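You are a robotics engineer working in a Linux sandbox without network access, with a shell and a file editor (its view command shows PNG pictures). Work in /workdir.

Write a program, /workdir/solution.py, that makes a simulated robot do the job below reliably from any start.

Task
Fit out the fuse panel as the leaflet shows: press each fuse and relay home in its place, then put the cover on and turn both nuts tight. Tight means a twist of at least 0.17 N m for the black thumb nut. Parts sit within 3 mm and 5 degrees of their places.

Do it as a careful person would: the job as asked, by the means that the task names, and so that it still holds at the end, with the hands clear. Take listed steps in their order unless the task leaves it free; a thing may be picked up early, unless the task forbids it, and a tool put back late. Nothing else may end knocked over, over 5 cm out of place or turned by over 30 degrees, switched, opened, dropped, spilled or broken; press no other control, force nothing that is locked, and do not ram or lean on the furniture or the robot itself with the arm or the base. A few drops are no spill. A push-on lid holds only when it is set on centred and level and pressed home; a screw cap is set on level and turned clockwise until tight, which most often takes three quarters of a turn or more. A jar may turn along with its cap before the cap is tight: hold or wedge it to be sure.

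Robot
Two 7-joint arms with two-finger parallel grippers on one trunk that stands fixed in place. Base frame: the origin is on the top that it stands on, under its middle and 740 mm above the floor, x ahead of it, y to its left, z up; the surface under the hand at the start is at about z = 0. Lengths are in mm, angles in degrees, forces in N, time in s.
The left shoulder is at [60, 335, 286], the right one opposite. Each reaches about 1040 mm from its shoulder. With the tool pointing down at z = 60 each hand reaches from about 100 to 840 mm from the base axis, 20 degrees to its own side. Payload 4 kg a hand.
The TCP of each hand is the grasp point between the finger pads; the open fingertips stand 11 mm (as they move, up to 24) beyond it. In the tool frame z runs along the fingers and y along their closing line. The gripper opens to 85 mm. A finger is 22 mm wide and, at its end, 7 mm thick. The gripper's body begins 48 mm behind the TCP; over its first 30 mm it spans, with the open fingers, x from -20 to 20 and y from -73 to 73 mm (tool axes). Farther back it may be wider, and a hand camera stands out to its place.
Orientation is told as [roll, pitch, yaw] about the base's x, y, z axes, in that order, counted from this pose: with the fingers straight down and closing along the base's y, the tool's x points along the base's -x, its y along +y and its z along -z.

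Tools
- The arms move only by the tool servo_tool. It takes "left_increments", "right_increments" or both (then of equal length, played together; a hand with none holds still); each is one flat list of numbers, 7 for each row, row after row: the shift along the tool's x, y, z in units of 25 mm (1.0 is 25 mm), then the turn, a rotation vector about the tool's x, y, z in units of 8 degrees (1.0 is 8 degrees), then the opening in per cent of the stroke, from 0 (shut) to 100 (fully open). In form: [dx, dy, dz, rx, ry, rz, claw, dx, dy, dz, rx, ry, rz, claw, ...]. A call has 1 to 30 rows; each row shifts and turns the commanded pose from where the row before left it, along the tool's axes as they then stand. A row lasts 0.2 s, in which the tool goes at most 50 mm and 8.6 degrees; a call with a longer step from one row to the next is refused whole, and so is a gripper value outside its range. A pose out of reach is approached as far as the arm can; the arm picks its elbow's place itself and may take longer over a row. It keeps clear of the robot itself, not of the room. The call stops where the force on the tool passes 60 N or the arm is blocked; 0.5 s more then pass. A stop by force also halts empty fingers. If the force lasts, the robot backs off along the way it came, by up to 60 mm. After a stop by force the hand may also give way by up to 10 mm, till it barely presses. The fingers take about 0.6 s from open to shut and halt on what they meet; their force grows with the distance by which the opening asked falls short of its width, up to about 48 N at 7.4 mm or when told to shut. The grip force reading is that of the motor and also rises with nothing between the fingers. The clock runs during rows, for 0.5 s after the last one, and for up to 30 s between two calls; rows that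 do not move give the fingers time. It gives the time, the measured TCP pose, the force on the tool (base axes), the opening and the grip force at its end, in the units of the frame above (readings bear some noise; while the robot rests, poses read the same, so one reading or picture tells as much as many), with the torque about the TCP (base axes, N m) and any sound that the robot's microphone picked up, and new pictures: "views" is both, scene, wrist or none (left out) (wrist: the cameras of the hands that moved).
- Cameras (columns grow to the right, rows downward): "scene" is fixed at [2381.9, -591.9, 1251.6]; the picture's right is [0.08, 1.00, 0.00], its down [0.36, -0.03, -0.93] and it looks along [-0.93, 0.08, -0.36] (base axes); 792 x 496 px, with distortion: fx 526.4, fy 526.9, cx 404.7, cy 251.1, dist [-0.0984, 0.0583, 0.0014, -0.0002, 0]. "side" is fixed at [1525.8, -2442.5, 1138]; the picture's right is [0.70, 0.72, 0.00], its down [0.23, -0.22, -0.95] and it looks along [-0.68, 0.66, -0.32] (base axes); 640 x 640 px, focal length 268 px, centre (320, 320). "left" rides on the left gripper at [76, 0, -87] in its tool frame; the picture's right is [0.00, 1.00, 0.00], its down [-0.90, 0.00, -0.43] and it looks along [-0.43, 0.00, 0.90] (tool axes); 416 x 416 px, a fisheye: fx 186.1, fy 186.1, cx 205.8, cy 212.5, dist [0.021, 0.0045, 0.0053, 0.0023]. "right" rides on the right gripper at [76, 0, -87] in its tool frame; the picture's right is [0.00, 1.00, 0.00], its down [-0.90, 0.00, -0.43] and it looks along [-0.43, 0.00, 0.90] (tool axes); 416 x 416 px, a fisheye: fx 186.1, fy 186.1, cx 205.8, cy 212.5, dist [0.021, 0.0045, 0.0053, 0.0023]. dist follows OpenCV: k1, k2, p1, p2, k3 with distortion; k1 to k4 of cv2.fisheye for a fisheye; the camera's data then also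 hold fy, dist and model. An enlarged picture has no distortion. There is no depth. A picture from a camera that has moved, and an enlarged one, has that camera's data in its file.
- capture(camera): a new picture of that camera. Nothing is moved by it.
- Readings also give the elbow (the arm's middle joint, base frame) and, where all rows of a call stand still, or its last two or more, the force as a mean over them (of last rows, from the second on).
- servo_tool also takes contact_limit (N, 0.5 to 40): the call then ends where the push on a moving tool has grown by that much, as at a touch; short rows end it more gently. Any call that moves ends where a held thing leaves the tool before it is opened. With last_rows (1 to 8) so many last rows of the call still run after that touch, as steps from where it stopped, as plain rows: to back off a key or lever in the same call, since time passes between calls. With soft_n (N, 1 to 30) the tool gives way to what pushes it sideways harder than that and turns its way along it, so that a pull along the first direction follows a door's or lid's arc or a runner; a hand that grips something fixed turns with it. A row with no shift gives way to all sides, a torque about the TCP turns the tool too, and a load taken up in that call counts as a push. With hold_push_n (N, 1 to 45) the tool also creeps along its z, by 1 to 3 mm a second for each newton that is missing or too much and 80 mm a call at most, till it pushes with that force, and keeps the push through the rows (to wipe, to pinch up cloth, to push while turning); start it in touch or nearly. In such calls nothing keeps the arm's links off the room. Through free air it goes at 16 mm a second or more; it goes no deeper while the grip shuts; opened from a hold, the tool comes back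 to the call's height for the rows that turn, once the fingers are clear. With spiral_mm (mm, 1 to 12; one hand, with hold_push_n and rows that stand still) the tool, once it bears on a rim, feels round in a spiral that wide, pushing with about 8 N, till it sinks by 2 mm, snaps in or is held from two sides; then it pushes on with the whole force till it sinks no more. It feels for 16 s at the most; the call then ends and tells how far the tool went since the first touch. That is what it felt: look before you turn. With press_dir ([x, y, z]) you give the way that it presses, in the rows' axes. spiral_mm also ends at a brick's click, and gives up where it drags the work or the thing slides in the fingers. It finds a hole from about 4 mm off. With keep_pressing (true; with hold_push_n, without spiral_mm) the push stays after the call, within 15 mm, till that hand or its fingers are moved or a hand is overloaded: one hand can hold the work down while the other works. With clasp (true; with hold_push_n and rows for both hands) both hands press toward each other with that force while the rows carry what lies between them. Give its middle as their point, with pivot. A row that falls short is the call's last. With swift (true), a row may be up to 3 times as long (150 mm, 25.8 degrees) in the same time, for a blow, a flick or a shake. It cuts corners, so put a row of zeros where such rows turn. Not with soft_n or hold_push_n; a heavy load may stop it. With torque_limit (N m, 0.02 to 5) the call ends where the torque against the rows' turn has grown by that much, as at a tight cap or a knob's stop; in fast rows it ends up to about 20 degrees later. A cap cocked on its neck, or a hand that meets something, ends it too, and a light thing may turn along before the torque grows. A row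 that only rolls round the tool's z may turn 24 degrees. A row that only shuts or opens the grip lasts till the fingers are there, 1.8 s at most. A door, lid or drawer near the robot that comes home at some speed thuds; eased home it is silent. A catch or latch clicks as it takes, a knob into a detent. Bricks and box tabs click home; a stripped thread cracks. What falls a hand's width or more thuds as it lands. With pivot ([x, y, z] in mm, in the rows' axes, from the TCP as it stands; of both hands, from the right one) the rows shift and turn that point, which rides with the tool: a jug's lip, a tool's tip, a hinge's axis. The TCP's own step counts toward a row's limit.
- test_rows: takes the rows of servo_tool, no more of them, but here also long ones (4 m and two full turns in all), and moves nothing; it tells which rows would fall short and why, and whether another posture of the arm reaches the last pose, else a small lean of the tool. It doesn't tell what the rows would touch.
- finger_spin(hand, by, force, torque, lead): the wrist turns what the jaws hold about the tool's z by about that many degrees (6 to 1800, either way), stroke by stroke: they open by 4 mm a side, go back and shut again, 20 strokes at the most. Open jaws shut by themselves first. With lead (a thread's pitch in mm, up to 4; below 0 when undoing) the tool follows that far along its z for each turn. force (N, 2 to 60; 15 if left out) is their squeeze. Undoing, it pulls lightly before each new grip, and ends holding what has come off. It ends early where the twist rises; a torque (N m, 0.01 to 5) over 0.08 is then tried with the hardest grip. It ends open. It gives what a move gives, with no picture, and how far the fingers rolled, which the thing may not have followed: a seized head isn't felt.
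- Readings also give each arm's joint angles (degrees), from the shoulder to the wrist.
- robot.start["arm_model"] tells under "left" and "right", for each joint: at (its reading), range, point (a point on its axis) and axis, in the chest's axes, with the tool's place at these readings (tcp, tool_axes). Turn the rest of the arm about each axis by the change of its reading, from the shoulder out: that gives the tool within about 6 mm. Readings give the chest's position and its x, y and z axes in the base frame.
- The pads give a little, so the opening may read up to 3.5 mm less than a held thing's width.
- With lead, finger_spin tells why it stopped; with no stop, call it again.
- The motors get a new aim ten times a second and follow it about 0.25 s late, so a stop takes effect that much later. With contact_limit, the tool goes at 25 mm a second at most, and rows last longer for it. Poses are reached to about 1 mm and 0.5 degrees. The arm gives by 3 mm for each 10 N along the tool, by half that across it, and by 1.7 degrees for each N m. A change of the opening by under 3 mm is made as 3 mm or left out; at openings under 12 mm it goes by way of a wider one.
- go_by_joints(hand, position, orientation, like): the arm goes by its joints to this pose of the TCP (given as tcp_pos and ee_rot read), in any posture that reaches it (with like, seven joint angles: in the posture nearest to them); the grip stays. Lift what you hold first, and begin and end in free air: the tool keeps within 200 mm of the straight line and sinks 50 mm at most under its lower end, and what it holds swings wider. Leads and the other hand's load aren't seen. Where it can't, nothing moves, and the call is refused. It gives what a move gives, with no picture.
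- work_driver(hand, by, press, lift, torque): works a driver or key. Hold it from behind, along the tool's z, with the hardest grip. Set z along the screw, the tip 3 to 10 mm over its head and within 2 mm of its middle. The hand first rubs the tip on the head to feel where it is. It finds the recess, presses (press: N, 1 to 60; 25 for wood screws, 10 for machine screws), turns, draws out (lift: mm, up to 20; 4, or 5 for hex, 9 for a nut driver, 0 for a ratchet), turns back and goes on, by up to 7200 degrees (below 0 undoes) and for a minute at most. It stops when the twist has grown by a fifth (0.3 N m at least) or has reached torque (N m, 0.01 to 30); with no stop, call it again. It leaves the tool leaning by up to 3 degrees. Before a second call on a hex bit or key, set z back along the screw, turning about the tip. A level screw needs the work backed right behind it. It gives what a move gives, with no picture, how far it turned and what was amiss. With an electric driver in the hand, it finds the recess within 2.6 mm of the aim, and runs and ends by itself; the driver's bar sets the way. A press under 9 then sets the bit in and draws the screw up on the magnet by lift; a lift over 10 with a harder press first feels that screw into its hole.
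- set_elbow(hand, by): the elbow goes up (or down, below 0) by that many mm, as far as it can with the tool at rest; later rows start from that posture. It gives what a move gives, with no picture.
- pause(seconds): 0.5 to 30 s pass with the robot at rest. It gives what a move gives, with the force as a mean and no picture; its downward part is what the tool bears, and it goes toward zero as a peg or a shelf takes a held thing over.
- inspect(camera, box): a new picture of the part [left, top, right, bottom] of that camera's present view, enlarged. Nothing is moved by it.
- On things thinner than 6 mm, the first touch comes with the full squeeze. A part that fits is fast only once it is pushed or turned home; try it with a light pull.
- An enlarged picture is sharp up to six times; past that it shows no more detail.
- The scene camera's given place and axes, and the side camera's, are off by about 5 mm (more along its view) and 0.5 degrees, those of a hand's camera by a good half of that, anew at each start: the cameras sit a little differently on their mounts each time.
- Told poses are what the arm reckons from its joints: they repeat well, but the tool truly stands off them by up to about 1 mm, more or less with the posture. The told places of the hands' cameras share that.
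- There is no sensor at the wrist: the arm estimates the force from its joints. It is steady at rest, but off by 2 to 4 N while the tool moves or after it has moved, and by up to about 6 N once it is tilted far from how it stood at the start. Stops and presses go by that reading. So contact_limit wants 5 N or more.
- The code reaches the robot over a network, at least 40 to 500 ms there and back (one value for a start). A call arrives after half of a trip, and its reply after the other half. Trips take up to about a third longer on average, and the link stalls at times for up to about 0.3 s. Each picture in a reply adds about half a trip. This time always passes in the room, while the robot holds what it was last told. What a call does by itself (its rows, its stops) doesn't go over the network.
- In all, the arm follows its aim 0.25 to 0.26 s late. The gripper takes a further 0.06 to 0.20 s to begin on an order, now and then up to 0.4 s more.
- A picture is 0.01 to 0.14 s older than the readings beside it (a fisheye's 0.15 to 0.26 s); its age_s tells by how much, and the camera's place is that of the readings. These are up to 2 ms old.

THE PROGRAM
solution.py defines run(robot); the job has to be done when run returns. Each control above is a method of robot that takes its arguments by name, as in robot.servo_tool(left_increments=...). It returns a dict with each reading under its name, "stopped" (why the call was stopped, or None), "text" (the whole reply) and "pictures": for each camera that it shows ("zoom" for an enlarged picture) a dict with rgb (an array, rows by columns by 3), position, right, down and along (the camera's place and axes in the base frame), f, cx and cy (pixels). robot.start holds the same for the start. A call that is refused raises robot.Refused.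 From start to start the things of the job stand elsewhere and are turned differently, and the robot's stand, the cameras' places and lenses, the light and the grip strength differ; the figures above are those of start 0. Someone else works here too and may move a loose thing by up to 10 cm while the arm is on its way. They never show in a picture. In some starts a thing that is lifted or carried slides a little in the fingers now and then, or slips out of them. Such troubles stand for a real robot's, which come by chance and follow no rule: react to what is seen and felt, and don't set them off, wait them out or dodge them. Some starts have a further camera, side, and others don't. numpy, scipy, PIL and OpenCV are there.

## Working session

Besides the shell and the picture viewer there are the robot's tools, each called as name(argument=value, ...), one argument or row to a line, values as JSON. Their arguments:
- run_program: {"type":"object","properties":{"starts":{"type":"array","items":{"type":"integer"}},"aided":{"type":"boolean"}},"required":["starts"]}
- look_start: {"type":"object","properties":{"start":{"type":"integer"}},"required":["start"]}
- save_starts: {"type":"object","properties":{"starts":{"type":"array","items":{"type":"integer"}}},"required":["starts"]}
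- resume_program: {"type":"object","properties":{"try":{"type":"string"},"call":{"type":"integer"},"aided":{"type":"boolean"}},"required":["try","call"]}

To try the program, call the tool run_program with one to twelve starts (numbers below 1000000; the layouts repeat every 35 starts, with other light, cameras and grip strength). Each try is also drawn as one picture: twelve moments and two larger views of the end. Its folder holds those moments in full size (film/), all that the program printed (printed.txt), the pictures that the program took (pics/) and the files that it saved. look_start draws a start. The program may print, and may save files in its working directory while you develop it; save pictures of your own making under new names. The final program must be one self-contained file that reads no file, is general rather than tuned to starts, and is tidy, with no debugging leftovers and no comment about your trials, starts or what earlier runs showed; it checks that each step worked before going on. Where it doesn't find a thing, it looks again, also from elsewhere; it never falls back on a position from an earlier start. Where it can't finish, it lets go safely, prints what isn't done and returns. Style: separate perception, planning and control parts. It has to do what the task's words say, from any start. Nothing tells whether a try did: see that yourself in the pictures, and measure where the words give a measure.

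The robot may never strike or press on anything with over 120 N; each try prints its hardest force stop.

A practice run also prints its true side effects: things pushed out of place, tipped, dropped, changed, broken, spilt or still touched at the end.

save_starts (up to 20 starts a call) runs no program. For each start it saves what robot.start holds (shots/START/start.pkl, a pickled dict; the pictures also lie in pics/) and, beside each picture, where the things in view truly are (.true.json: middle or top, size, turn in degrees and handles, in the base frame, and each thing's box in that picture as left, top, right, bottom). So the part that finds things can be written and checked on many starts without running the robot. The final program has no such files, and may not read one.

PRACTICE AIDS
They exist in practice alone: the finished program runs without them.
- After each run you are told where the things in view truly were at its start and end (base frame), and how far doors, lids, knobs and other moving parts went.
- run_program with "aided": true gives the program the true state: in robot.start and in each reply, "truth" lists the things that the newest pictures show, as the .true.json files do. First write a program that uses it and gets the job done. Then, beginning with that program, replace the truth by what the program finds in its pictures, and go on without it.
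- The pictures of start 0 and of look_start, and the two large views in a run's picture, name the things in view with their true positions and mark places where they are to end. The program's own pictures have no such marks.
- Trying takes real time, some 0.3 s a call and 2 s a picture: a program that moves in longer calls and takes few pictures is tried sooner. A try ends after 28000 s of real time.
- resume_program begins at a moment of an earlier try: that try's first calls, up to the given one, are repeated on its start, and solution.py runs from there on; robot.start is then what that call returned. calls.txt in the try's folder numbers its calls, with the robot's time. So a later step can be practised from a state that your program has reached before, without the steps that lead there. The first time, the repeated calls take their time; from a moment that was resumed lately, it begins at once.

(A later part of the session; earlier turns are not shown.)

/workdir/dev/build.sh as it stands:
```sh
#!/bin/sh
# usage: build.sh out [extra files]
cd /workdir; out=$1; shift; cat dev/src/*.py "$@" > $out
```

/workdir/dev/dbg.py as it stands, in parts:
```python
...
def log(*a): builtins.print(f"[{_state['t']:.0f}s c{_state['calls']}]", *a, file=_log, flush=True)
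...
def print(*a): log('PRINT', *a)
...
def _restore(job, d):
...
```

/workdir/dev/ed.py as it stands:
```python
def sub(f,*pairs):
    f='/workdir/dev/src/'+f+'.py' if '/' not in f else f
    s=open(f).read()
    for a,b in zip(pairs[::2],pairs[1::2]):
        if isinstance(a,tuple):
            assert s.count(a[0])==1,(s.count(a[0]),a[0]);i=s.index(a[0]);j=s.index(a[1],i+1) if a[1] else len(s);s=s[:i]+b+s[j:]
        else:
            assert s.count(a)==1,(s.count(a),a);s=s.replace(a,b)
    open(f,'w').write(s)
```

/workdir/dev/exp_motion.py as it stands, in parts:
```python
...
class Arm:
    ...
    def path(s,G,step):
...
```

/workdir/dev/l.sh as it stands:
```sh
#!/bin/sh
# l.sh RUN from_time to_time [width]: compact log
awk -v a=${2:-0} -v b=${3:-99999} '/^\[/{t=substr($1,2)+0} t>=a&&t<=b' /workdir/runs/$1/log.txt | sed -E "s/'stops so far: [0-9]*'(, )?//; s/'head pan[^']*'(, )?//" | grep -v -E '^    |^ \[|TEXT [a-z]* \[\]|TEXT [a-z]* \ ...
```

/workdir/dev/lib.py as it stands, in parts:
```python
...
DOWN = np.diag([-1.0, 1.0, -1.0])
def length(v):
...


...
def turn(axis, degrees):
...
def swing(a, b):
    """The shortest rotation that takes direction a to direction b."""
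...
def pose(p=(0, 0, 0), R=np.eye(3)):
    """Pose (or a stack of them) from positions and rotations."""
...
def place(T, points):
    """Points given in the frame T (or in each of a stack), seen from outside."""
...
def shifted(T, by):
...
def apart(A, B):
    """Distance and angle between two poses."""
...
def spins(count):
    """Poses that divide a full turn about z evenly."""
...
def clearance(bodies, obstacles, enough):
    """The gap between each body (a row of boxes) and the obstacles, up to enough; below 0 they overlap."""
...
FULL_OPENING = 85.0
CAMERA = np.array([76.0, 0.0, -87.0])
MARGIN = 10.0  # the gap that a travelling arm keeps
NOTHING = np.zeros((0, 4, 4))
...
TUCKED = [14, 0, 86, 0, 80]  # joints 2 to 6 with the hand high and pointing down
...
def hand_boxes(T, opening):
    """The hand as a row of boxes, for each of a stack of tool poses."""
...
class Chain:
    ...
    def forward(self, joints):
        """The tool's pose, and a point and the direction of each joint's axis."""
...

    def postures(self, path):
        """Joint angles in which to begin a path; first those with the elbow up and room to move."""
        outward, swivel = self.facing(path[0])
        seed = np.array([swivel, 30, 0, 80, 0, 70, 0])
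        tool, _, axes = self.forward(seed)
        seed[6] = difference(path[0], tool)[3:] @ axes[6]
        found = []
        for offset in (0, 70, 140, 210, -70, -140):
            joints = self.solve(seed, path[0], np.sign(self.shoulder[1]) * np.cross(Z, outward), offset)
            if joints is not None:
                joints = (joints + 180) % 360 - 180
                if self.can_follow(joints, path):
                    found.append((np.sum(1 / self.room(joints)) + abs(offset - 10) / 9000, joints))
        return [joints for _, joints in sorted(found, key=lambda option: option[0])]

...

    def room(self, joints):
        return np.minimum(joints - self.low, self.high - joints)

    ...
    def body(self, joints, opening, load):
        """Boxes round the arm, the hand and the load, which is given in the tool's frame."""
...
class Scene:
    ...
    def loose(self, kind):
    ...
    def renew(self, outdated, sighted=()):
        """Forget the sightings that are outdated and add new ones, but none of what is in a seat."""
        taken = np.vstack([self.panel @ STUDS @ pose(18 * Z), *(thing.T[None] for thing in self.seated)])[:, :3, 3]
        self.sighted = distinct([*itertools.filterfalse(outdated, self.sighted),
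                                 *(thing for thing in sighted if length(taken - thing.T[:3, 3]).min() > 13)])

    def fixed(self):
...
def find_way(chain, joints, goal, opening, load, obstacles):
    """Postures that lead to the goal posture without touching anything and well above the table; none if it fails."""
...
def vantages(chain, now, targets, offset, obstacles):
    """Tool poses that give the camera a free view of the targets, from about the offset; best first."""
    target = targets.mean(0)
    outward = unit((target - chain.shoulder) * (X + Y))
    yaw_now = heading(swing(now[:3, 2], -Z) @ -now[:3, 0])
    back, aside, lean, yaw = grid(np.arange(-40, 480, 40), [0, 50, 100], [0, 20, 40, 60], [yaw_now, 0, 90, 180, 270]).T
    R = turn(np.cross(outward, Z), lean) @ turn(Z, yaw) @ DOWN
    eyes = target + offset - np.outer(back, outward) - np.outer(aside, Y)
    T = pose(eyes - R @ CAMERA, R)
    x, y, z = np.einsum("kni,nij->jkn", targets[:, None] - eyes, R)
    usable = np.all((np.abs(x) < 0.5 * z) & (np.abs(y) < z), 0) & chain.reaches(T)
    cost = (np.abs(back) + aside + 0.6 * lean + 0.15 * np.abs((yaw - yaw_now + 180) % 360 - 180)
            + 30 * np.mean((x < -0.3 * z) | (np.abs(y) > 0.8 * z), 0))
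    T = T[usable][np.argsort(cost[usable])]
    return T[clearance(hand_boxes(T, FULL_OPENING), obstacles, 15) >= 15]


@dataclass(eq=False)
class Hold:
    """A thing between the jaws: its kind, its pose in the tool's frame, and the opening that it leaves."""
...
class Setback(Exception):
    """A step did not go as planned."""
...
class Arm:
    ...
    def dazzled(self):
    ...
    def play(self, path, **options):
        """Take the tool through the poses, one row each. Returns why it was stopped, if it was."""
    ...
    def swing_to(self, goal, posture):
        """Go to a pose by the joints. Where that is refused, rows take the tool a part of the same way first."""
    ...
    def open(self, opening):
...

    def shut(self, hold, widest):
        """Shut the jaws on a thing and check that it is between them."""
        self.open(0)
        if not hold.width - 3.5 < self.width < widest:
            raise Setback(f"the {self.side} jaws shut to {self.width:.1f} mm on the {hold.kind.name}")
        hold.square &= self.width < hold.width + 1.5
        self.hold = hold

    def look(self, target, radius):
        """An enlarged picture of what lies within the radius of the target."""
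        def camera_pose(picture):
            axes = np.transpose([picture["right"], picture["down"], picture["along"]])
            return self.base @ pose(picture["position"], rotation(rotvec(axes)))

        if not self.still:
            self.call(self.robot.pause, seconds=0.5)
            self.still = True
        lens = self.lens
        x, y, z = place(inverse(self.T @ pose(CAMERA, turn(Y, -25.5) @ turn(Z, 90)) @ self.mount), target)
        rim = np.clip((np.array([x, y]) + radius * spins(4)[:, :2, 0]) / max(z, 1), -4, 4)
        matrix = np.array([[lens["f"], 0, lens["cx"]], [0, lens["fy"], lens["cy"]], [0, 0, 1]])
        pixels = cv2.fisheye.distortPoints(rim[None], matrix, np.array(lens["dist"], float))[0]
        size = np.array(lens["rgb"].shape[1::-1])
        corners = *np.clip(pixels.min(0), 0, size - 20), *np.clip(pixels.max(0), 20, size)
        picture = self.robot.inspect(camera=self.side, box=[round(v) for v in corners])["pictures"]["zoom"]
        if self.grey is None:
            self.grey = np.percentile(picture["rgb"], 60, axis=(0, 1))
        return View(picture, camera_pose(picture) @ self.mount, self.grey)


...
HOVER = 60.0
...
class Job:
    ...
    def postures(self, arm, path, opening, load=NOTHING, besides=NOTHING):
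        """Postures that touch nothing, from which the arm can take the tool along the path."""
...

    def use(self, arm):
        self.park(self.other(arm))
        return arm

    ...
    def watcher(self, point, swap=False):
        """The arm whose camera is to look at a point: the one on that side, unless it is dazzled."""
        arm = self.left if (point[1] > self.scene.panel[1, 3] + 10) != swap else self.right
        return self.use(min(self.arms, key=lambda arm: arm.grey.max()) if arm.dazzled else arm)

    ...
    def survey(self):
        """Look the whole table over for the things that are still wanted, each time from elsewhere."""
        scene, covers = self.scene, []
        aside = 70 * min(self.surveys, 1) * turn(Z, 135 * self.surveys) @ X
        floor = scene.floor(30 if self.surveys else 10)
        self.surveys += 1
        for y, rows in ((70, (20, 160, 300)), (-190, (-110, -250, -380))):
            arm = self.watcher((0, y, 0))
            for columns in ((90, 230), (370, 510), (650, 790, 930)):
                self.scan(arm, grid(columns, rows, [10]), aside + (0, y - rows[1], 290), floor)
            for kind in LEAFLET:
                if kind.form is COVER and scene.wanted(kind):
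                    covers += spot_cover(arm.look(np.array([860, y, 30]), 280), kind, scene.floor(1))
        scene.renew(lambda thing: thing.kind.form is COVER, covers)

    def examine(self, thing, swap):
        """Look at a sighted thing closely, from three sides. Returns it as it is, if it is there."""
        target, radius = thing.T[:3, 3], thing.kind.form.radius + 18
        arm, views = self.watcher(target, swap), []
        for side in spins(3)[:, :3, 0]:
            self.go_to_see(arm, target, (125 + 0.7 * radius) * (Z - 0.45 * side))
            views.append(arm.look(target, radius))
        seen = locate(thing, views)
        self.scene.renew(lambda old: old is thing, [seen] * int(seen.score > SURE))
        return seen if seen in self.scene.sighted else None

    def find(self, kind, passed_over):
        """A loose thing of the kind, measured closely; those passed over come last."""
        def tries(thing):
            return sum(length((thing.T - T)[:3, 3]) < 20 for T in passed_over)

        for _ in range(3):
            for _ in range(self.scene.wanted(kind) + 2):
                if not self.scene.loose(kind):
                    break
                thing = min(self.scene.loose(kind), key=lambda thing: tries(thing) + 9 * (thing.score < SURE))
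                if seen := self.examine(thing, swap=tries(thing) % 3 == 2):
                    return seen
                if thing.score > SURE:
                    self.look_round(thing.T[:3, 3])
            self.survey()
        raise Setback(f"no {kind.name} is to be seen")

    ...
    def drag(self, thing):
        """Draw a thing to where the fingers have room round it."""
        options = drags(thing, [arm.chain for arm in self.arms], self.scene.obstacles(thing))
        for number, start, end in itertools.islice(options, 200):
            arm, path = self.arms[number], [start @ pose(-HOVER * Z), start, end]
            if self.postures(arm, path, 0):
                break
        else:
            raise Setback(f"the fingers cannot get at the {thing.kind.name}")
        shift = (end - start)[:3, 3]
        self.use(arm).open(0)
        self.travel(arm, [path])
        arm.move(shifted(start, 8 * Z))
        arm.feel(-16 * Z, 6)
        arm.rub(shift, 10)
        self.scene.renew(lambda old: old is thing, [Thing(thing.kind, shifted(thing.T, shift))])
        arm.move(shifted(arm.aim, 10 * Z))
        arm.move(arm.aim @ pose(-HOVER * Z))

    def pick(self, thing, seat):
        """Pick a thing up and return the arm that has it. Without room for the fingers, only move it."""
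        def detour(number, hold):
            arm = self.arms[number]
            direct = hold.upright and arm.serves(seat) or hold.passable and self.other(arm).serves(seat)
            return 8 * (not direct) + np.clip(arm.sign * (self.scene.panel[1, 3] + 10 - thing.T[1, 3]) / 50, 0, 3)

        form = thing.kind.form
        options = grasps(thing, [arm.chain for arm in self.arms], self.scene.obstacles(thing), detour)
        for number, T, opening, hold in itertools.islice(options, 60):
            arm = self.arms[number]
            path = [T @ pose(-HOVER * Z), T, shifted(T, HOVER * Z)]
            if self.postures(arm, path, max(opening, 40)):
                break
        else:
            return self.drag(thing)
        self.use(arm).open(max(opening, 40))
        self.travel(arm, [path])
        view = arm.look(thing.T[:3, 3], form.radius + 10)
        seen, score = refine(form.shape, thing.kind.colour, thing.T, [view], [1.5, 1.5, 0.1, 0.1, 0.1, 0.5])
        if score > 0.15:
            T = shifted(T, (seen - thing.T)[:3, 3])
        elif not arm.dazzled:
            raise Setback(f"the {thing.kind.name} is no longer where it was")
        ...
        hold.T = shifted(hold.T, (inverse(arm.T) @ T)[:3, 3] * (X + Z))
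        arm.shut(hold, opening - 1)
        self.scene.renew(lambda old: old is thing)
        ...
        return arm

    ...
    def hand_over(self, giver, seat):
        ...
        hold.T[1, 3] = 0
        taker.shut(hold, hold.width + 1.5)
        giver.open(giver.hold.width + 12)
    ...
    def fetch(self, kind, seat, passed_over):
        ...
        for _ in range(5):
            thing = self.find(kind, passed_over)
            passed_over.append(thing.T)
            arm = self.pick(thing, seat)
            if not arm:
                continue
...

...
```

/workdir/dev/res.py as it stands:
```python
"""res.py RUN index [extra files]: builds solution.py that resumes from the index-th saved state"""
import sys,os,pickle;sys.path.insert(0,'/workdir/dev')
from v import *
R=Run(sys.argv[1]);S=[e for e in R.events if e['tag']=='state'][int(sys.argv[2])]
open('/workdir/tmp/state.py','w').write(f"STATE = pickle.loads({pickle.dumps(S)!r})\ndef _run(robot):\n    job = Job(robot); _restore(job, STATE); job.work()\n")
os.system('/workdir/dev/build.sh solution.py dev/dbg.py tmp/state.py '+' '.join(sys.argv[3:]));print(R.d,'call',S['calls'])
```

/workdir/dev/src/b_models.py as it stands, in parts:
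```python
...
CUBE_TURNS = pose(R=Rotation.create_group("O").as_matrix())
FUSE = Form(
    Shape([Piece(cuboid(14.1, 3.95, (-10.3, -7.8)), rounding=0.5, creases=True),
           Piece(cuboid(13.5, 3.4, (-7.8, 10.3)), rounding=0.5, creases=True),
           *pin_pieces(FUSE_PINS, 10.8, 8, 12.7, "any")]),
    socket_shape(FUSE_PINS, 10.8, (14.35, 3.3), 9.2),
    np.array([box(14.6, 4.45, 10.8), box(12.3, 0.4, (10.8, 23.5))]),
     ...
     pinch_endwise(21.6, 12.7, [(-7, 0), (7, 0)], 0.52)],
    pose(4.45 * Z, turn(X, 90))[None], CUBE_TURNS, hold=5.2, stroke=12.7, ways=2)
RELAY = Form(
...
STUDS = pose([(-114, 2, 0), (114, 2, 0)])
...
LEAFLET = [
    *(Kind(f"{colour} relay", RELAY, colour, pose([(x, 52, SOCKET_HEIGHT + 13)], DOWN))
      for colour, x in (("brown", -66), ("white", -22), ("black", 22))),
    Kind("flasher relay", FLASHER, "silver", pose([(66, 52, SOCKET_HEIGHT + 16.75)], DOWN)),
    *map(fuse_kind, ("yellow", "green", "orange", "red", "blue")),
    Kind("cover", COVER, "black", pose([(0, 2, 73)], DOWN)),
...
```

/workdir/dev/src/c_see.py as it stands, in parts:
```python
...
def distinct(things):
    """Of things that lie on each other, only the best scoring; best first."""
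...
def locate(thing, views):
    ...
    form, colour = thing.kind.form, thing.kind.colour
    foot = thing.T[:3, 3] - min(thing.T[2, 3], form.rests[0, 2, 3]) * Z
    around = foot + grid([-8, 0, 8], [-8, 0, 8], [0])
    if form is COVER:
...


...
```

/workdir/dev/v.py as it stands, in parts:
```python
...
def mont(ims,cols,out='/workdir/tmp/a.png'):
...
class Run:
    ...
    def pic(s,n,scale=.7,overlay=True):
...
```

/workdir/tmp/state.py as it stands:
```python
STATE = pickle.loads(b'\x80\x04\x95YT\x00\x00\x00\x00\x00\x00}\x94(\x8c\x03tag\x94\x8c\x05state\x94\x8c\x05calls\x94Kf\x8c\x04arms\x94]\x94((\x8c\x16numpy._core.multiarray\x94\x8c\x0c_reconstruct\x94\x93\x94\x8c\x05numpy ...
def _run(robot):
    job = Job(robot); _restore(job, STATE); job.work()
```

```bash
cd /workdir/dev && export OMP_NUM_THREADS=1; for a in "024_start10 0" "024_start25 0"; do echo "== $a"; python why.py $a | cut -c1-300 | head -3; done; cd ..; dev/l.sh 024_start10 142 200; dev/l.sh 024_start25 176 224; dev/l.sh 024_start4 400 915 | grep -E 'locate|DRAG|feel|TEXT|PICK|FIT' | cut -c1-150
```

```text
== 024_start10 0
no free way for the left arm 1 goals; now [142.1 -66.5 114.2] [ 37.3  31.4 -53.1 128.9  70.   25.7 125. ] ok nobs 96
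[104.1 -65.9  80.6] [ 0.   0.5 -0.9] [0.  0.9 0.5] 562.0 [([110, 57, 46, 84, -27, 84, -148], 'gap -41 box1 obs6[-109.    0.  542.]'), ([63, 58, -43, 82, 30, 85, 159], 'gap 7 box1 obs80[ 110. -341.  490.]')]
== 024_start25 0
no free way for the left arm 1 goals; now [467.7 385.8 330.3] [ -6.4  13.8   2.2  86.2  -0.6  80.2 -26.8] ok nobs 96
[ 85.4 -73.   78.6] [-0.1  0.5 -0.9] [ 0.2 -0.9 -0.5] 567.0 [([85, 50, 2, 82, -4, 78, -3], 'gap -4 box3 obs80[ 110. -341.  490.]'), ([73, 52, -20, 81, 10, 79, -16], 'gap -4 box3 obs80[ 110. -341.  490.]')]
[142s c103] PRINT hard brown[-427 62] yellow[-25 90] blue[-146 78] black[-115 -29]
[142s c103] ==== FIT brown relay [464.7 -38.2 37. ] real 161 [12. 58. 0 30 0 92. -12.] [-7. 14. 2. 86. -1. 80 -26.]
[196s c116] locate v 59 0.57 [104. -27.] <brown relay [104.4 -27.3 13.8] up[-1. 0.01 0 ] s=0.61>
[196s c116] PICK <brown relay [104.4 -27.3 13.8] up[-1. 0.01 0 ] s=0.61> [464.7 -38.2 37. ]
[199s c117] PRINT Setback: no free way for the left arm.
[199s c117] RECOVER
[212s c114] locate v 59 0.77 [75. -31.] <yellow fuse [75.6 -31.3 4.6] up[0 1. 0.01] s=0.66>
[212s c114] PICK <yellow fuse [75.6 -31.3 4.6] up[0 1. 0.01] s=0.66> [409.6 -40 34.8]
[223s c116] PRINT Setback: no free way for the left arm.
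[223s c116] RECOVER
[400s c214] feel [0 0 -24.7] 10 -> True L [571.6 -90.2 60.1] F [0.7 -0.7 2. ] w 8.7
[404s c215] TEXT left ['heard: snap'
[404s c215] feel [0 0 -45.] 40 2.5 -> True L [571.5 -90.5 54. ] F [1.4 -0.8 0.5] w 8.7
[406s c217] ==== FIT green fuse [515.2 -90.6 34.8] real 350 [-8. 14. 1. 86. 0 80 120.] [40 58. 2. 47. -2. 74. 51.]
[458s c234] locate v 79 0.70 [147. -214.] <green fuse [147.7 -213.8 5.3] up[0 1. 0.01] s=0.38>
[521s c254] locate v 86 0.78 [148. -214.] <green fuse [147.8 -214. 5.4] up[0 1. 0.] s=0.38>
[592s c276] locate v 93 0.83 [148. -214.] <green fuse [147.8 -214.5 6.2] up[0 1. 0.01] s=0.37>
[664s c298] locate v 100 0.80 [148. -215.] <green fuse [147.9 -214.2 5.6] up[0 1. 0.01] s=0.38>
[728s c318] locate v 107 0.80 [148. -215.] <green fuse [147.9 -214. 5.5] up[0 1. 0.] s=0.38>
[847s c396] locate v 158 0.70 [425. -53.] <green fuse [425.4 -53.3 8.1] up[0 1. -0.] s=0.68>
[847s c396] PICK <green fuse [425.4 -53.3 8.1] up[0 1. -0.] s=0.68> [515.2 -90.6 34.8]
[847s c396] DRAG <green fuse [425.4 -53.3 8.1] up[0 1. -0.] s=0.68>
[871s c402] feel [0 0 -16.] 6 -> True R [425.6 -52. 36.6] F [-0.3 -0.4 -1. ] w 0.0
[875s c403] TEXT right ['stopped in row 16 (right hand): the force on the tool passed its limit at 60 N (the readings are from after the stop); the co
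[897s c416] locate v 161 1.00 [425. -33.] <green fuse [426.3 -40.6 8.4] up[0 1. -0.] s=0.62>
[897s c416] PICK <green fuse [426.3 -40.6 8.4] up[0 1. -0.] s=0.62> [515.2 -90.6 34.8]
[908s c422] feel [0 0 -8.9] 8 -> False L [426. -45.6 29.2] F [0.9 0.5 0.8] w 47.9
[915s c425] feel [-0.2 -0.1 60 ] 30 5 -> False L [426.4 -45.5 89.1] F [0.2 -1.3 -2.5] w 28.1
```

```bash
cd /workdir && python - <<'E'
import sys;sys.path.insert(0,'dev')
from v import *
A=Run('024_start4');B=Run('024_start10')
ns=[n for n in range(59) if length(B.views[n]['target'][:2]-[423,-79])<110 and B.views[n]['radius']==100]
mont([A.pic(n,.7) for n in (79,80,81,158,159,161)]+[B.pic(n,.7) for n in ns[:2]],4)
for n in (79,80,81): print(A.views[n]['T'][:3,3].round(),A.views[n]['side'])
print([(LEAFLET[k].name,T[:3,3].round(),round(s,2)) for k,T,s in [e for e in B.events if e['tag']=='state'][0]['sighted'] if k==5])
E
dev/l.sh 024_start1 | grep -A4 DRAG;dev/l.sh 024_start25 | grep -A4 DRAG;dev/l.sh 024_start31 | grep -A6 DRAG
```

```text
[ -38. -381.  162.] right
[ 159. -410.  164.] right
[ 181. -155.  163.] right
[('green fuse', array([347., 117.,   4.]), np.float64(0.76)), ('green fuse', array([ 449., -245.,    4.]), np.float64(0.73)), ('green fuse', array([ 439., -264.,    4.]), np.float64(0.12)), ('green fuse', array([410., -65.,   8.]), np.float64(0.11))]
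[346s c162] DRAG <blue fuse [98.8 -34.1 4.1] up[0 1. -0.] s=0.70>
[375s c168] feel [0 0 -16.] 6 -> True R [93.8 -33.5 34.6] F [-0.3 -0.4 0.5] w 0.0
[404s c183] locate v 70 1.00 [184. 51.] <blue fuse [181.3 50.6 3.9] up[0 1. -0.] s=0.65>
[404s c183] PICK <blue fuse [181.3 50.6 3.9] up[0 1. -0.] s=0.65> [488.1 -90.1 34.8]
[414s c187] refine v 73 [-0.03 0.37 0 0 0 -0.07] 0.65
[380s c174] DRAG <green fuse [85.4 58.1 3.3] up[0 1. 0.01] s=0.60>
[407s c180] feel [0 0 -16.] 6 -> True R [84. 52.7 34.7] F [1.2 0 2.2] w 0.0
[464s c197] locate v 73 1.00 [109. 145.] <green fuse [108.7 144.7 2.4] up[0 1. 0.] s=0.45>
[464s c197] PICK <green fuse [108.7 144.7 2.4] up[0 1. 0.] s=0.45> [465.6 -40.1 34.8]
[480s c203] refine v 76 [-1.06 -1.54 0 0 0 0 ] 0.71
[537s c285] DRAG <yellow fuse [475.8 -68.2 8.7] up[-0.01 1. 0 ] s=0.72>
[568s c289] feel [0 0 -16.] 6 -> True R [476.3 -68.1 36.8] F [-0.3 -0.2 2.6] w 0.0
[590s c302] locate v 94 1.00 [445. -184.] <yellow fuse [466.8 -144.5 11.4] up[0.06 0.62 0.78] s=0.07>
[590s c302] LOOK_ROUND [444.8 -184.2 8.7]
[612s c317] locate v 101 0.80 [470 -120.] <yellow fuse [470.2 -120.5 8.5] up[-0.25 0.97 -0.07] s=0.71>
[612s c317] PICK <yellow fuse [470.2 -120.5 8.5] up[-0.25 0.97 -0.07] s=0.71> [537.6 -85.4 34.8]
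[633s c322] refine v 104 [-0.19 0.38 0 0 0 0.09] 0.63
```

View /workdir/tmp/a.png

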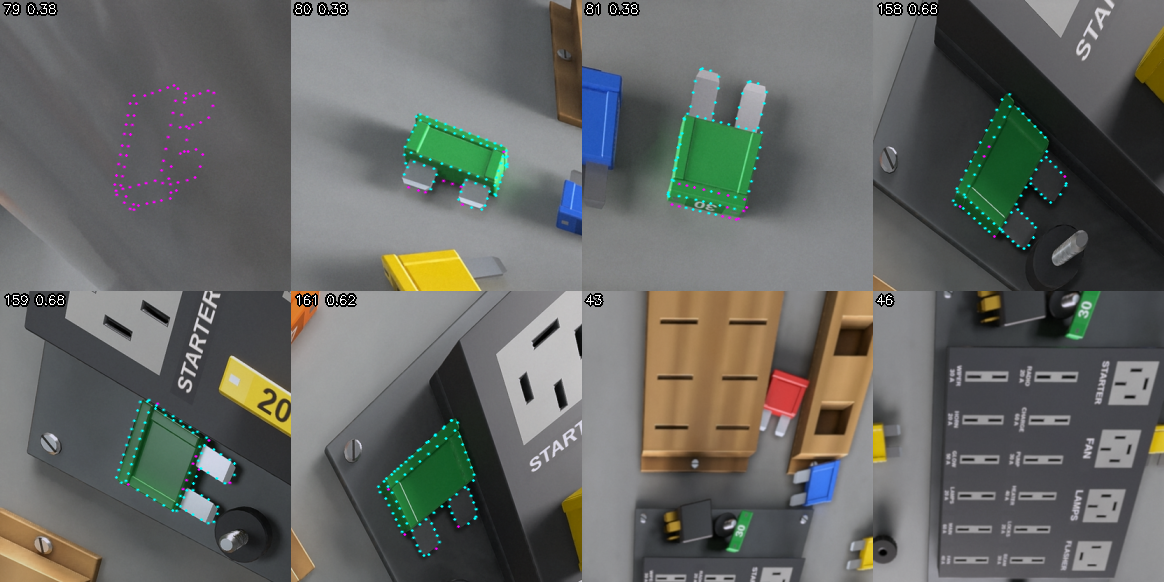

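```bash
cd /workdir && python - <<'E'
import sys;sys.path.insert(0,'dev')
from ed import sub
sub('b_models','''    pose(4.45 * Z, turn(X, 90))[None], CUBE_TURNS, hold=5.2, stroke=12.7, ways=2)''','''    pose(np.outer([4.45, 14.6, 23.5], Z), [turn(X, 90), turn(Y, 90), DOWN]), CUBE_TURNS, hold=5.2, stroke=12.7, ways=2)''')
sub('c_see','    foot = thing.T[:3, 3] - min(thing.T[2, 3], form.rests[0, 2, 3]) * Z\n',
'    foot = np.r_[thing.T[:2, 3], max(place(thing.T, form.shape.corners)[:, 2].min(), 0)]\n')
sub('d_plan','''        taken = np.vstack([self.panel @ STUDS @ pose(18 * Z), *(thing.T[None] for thing in self.seated)])[:, :3, 3]
        self.sighted = distinct([*itertools.filterfalse(outdated, self.sighted),
                                 *(thing for thing in sighted if length(taken - thing.T[:3, 3]).min() > 13)])
''','''        def loose(thing):
            studs = [] if thing.kind.form is FUSE else self.panel @ STUDS @ pose(18 * Z)
            return all(apart(thing.T, T)[0] > 13 for T in (*studs, *(other.T for other in self.seated)))

        self.sighted = distinct([*itertools.filterfalse(outdated, self.sighted), *filter(loose, sighted)])
''',
'''    T = T[usable][np.argsort(cost[usable])]
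    return T[clearance(hand_boxes(T, FULL_OPENING), obstacles, 15) >= 15]
''','''    T = T[usable][np.argsort(cost[usable])]
    sight = place(T, CAMERA) - target
    beams = pose(target + 0.65 * sight, swing(Z, sight) * (1 + np.outer(0.35 * length(sight), Z))[:, None])
    return T[clearance(np.concatenate([hand_boxes(T, FULL_OPENING), beams[:, None]], 1), obstacles, 15) >= 15]
''',
'''    def room(self, joints):''','''    def home(self, roll=0):
        """The posture in which the arm is out of the other's way."""
        return np.r_[-8, TUCKED, roll]

    def room(self, joints):''')
sub('e_arm',('    def shut(self','    def look(self'),'''    def shut(self, hold, narrowest, widest):
        """Shut the jaws on a thing and check that it is between them."""
        self.open(0)
        if not narrowest < self.width < widest:
            raise Setback(f"the {self.side} jaws shut to {self.width:.1f} mm on the {hold.kind.name}")
        self.hold = hold if -3.5 < self.width - hold.width < 1.5 else Hold(hold.kind, hold.T, self.width, square=False)

''')
sub('f_job',('    def postures(self','    def use(self'),'''    def postures(self, arm, path, opening, load=NOTHING):
        """Postures that touch nothing, from which the arm can take the tool along the path."""
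        other = self.other(arm).chain
        obstacles = np.vstack([self.scene.obstacles(), other.body(other.home(), 0, NOTHING)])
        return [posture for posture in arm.chain.postures(path)
                if clearance(arm.chain.body(posture, opening, load)[None], obstacles, MARGIN)[0] >= MARGIN]

    def reach(self, arm, path):
        """Go to the beginning of a path. Returns whether there was a free way."""
        other, opening = self.other(arm), max(arm.opening, arm.width)
        obstacles = np.vstack([self.scene.obstacles(), other.chain.body(other.joints, other.width, other.load)])
        for posture in self.postures(arm, path, opening, arm.load)[:3]:
            if way := find_way(arm.chain, arm.joints, posture, opening, arm.load, obstacles):
                for via in way[:-1]:
                    arm.swing_to(arm.chain.forward(via)[0], via)
                arm.swing_to(path[0], posture)
                return True
        return False

    def travel(self, arm, paths):
        """Go to the beginning of the first of the paths that can be reached. Returns its number."""
        for number, path in enumerate(paths[:60]):
            if self.reach(arm, path):
                return number
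        raise Setback(f"no free way for the {arm.side} arm")

    def approach(self, arm, path, opening):
        """Take an empty hand, opened so wide, to the beginning of a path. Returns whether that is possible."""
        if not self.postures(arm, path, opening):
            return False
        self.use(arm).open(opening)
        return self.reach(arm, path)

    def park(self, arm):
        homes = [arm.chain.forward(arm.chain.home(roll))[0] for roll in (np.clip(arm.joints[6], -120, 120), 0, 90)]
        if apart(arm.T, homes[0])[0] > 20:
            self.travel(arm, [[home] for home in homes])

''',
('        """The arm whose camera is to look','        return self.use(min('),'''        """The arm whose camera is to look at a point: the one on that side, unless it is too near or dazzled."""
        swap ^= any(length((point - arm.chain.shoulder)[:2]) < 220 for arm in self.arms)
        arm = self.left if (point[1] > self.scene.panel[1, 3] + 10) != swap else self.right
''',
'self.watcher((0, y, 0))','self.watcher(np.array([500, y, 0]))',
'def examine(self, thing, swap):','def examine(self, thing, tries):',
'''self.watcher(target, swap), []
        for side in spins(3)[:, :3, 0]:''','''self.watcher(target, swap=tries % 3 == 2), []
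        for side in turn(Z, 40 * tries + np.array([0, 120, 240])) @ X:''',
'''                if seen := self.examine(thing, swap=tries(thing) % 3 == 2):
                    return seen
''','''                seen = self.examine(thing, tries(thing))
                passed_over.append((seen or thing).T)
                if seen:
                    return seen
''',
'''            thing = self.find(kind, passed_over)
            passed_over.append(thing.T)
            arm = self.pick(thing, seat)
''','''            arm = self.pick(self.find(kind, passed_over), seat)
''',
'''            arm, path = self.arms[number], [start @ pose(-HOVER * Z), start, end]
            if self.postures(arm, path, 0):
''','''            arm = self.arms[number]
            if self.approach(arm, [start @ pose(-HOVER * Z), start, end], 0):
''',
'''        self.use(arm).open(0)
        self.travel(arm, [path])
''','',
'''            path = [T @ pose(-HOVER * Z), T, shifted(T, HOVER * Z)]
            if self.postures(arm, path, max(opening, 40)):
''','''            if self.approach(arm, [T @ pose(-HOVER * Z), T, shifted(T, HOVER * Z)], max(opening, 40)):
''',
'''        self.use(arm).open(max(opening, 40))
        self.travel(arm, [path])
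''','',
'arm.shut(hold, opening - 1)','arm.shut(hold, 0.55 * hold.width, opening - 1)',
'taker.shut(hold, hold.width + 1.5)','taker.shut(hold, hold.width - 3.5, hold.width + 1.5)')
E
cat > tmp/exp3.py <<'E'
def _run(robot):
    job = Job(robot); _restore(job, STATE); arm = job.right; arm.aim = arm.T; arm.opening = 0
    log(arm.T[:3, :3].ravel(), arm.joints)
    for i in range(8):
        arm.play(shifted(arm.aim, np.outer([1, 2, 3], Y)), hold_push_n=10, press_dir=(-arm.T[2, :3]).tolist(), contact_limit=25); arm.aim = arm.T
        log(arm.T[:3, 3], arm.force, arm.width)
E
python dev/res.py 024_start4 2 tmp/exp3.py
```

```text
/workdir/runs/024_start4 call 217
```

resume_program(
  try="024_start4",
  call=402,
)

```text
start 4: the program ran to its end; ended at 882 s after 10 calls; force stops 0; side effects: fp green is still touched; picture: runs/025_start4/film.png
truly, at the start (base frame, mm): panel cover middle [937.0, -24.0, 34.0], turned 14.0 degrees; yellow blade fuse middle [405.0, -148.0, 8.0], turned -175.0 degrees; yellow blade fuse middle [274.0, -54.0, 4.0], turned 2.0 degrees; yellow blade fuse middle [281.0, -226.0, 4.0], turned -47.0 degrees; yellow blade fuse middle [151.0, -278.0, 4.0], turned -155.0 degrees; green blade fuse middle [426.0, -59.0, 8.0], turned -93.0 degrees; green blade fuse middle [494.0, -208.0, 4.0], turned 121.0 degrees; green blade fuse middle [147.0, -220.0, 4.0], turned -100.0 degrees; orange blade fuse middle [406.0, 42.0, 4.0], turned 94.0 degrees; orange blade fuse middle [647.0, 73.0, 4.0], turned -69.0 degrees; red blade fuse middle [465.0, -299.0, 4.0], turned -156.0 degrees; blue blade fuse middle [513.0, 26.0, 4.0], turned -148.0 degrees; blue blade fuse middle [198.0, -220.0, 4.0], turned 81.0 degrees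; brown relay middle [113.0, -90.0, 14.0], turned 26.0 degrees; white relay middle [229.0, 122.0, 14.0], turned 55.0 degrees; black relay middle [341.0, -283.0, 14.0], turned -116.0 degrees
truly, at the end (base frame, mm): panel cover middle [937.0, -24.0, 34.0], turned 14.0 degrees; yellow blade fuse middle [572.0, -90.0, 28.0], turned -180.0 degrees; yellow blade fuse middle [460.0, -90.0, 28.0], turned -180.0 degrees; yellow blade fuse middle [281.0, -226.0, 4.0], turned -47.0 degrees; yellow blade fuse middle [151.0, -278.0, 4.0], turned -155.0 degrees; green blade fuse middle [424.0, -46.0, 8.0], turned 87.0 degrees; green blade fuse middle [494.0, -208.0, 4.0], turned 121.0 degrees; green blade fuse middle [147.0, -220.0, 4.0], turned -100.0 degrees; orange blade fuse middle [406.0, 42.0, 4.0], turned 94.0 degrees; orange blade fuse middle [647.0, 73.0, 4.0], turned -69.0 degrees; red blade fuse middle [465.0, -299.0, 4.0], turned -156.0 degrees; blue blade fuse middle [513.0, 26.0, 4.0], turned -148.0 degrees; blue blade fuse middle [198.0, -220.0, 4.0], turned 81.0 degrees; brown relay middle [113.0, -90.0, 14.0], turned 26.0 degrees; white relay middle [229.0, 122.0, 14.0], turned 55.0 degrees; black relay middle [341.0, -283.0, 14.0], turned -116.0 degrees
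```

```bash
cd /workdir && dev/l.sh 025_start4 0 9999 220; sed -n 398,406p runs/024_start4/calls.txt;  grep -c . runs/024_start4/calls.txt
```

```text
[869s c2] [-1. 0 0 0 1. 0 0 0 -1.] [24.8 43.1 -18.4 102.9 20.7 37.4 124.6]
[872s c3] [426.8 -51.4 36.4] [-3. -4.6 13.1] 0.0
[873s c4] [426.8 -47.5 36.3] [-0.4 -3.8 10.3] 0.0
[875s c5] [426.9 -45.5 36.4] [-0.9 -5.6 10.7] 0.0
[876s c6] [426.7 -42. 36.5] [-2.2 -3.9 9.9] 0.0
[878s c7] [427.6 -37. 36.3] [-0.3 -1.4 10.6] 0.0
[879s c8] [427.4 -36.5 36.3] [0.6 -5.4 11.4] 0.0
[880s c9] [427.1 -32.8 36.4] [0.1 -3.4 8.5] 0.0
[882s c10] [427. -30.1 36.2] [-1.4 -3.8 11. ] 0.0
398 862.4 s go_by_joints
399 864.2 s servo_tool
400 867.1 s go_by_joints
401 868.3 s servo_tool
402 870.7 s servo_tool
403 874.6 s servo_tool
404 875.7 s servo_tool
405 877.0 s servo_tool
406 879.6 s go_by_joints
478
```

```bash
cd /workdir && wc -l dev/src/*.py && cat dev/build.sh
```

```text
  164 dev/src/a_head.py
  262 dev/src/b_models.py
  311 dev/src/c_see.py
  365 dev/src/d_plan.py
  168 dev/src/e_arm.py
  458 dev/src/f_job.py
 1728 total
#!/bin/sh
# usage: build.sh out [extra files]
cd /workdir; out=$1; shift; cat dev/src/*.py "$@" > $out
```

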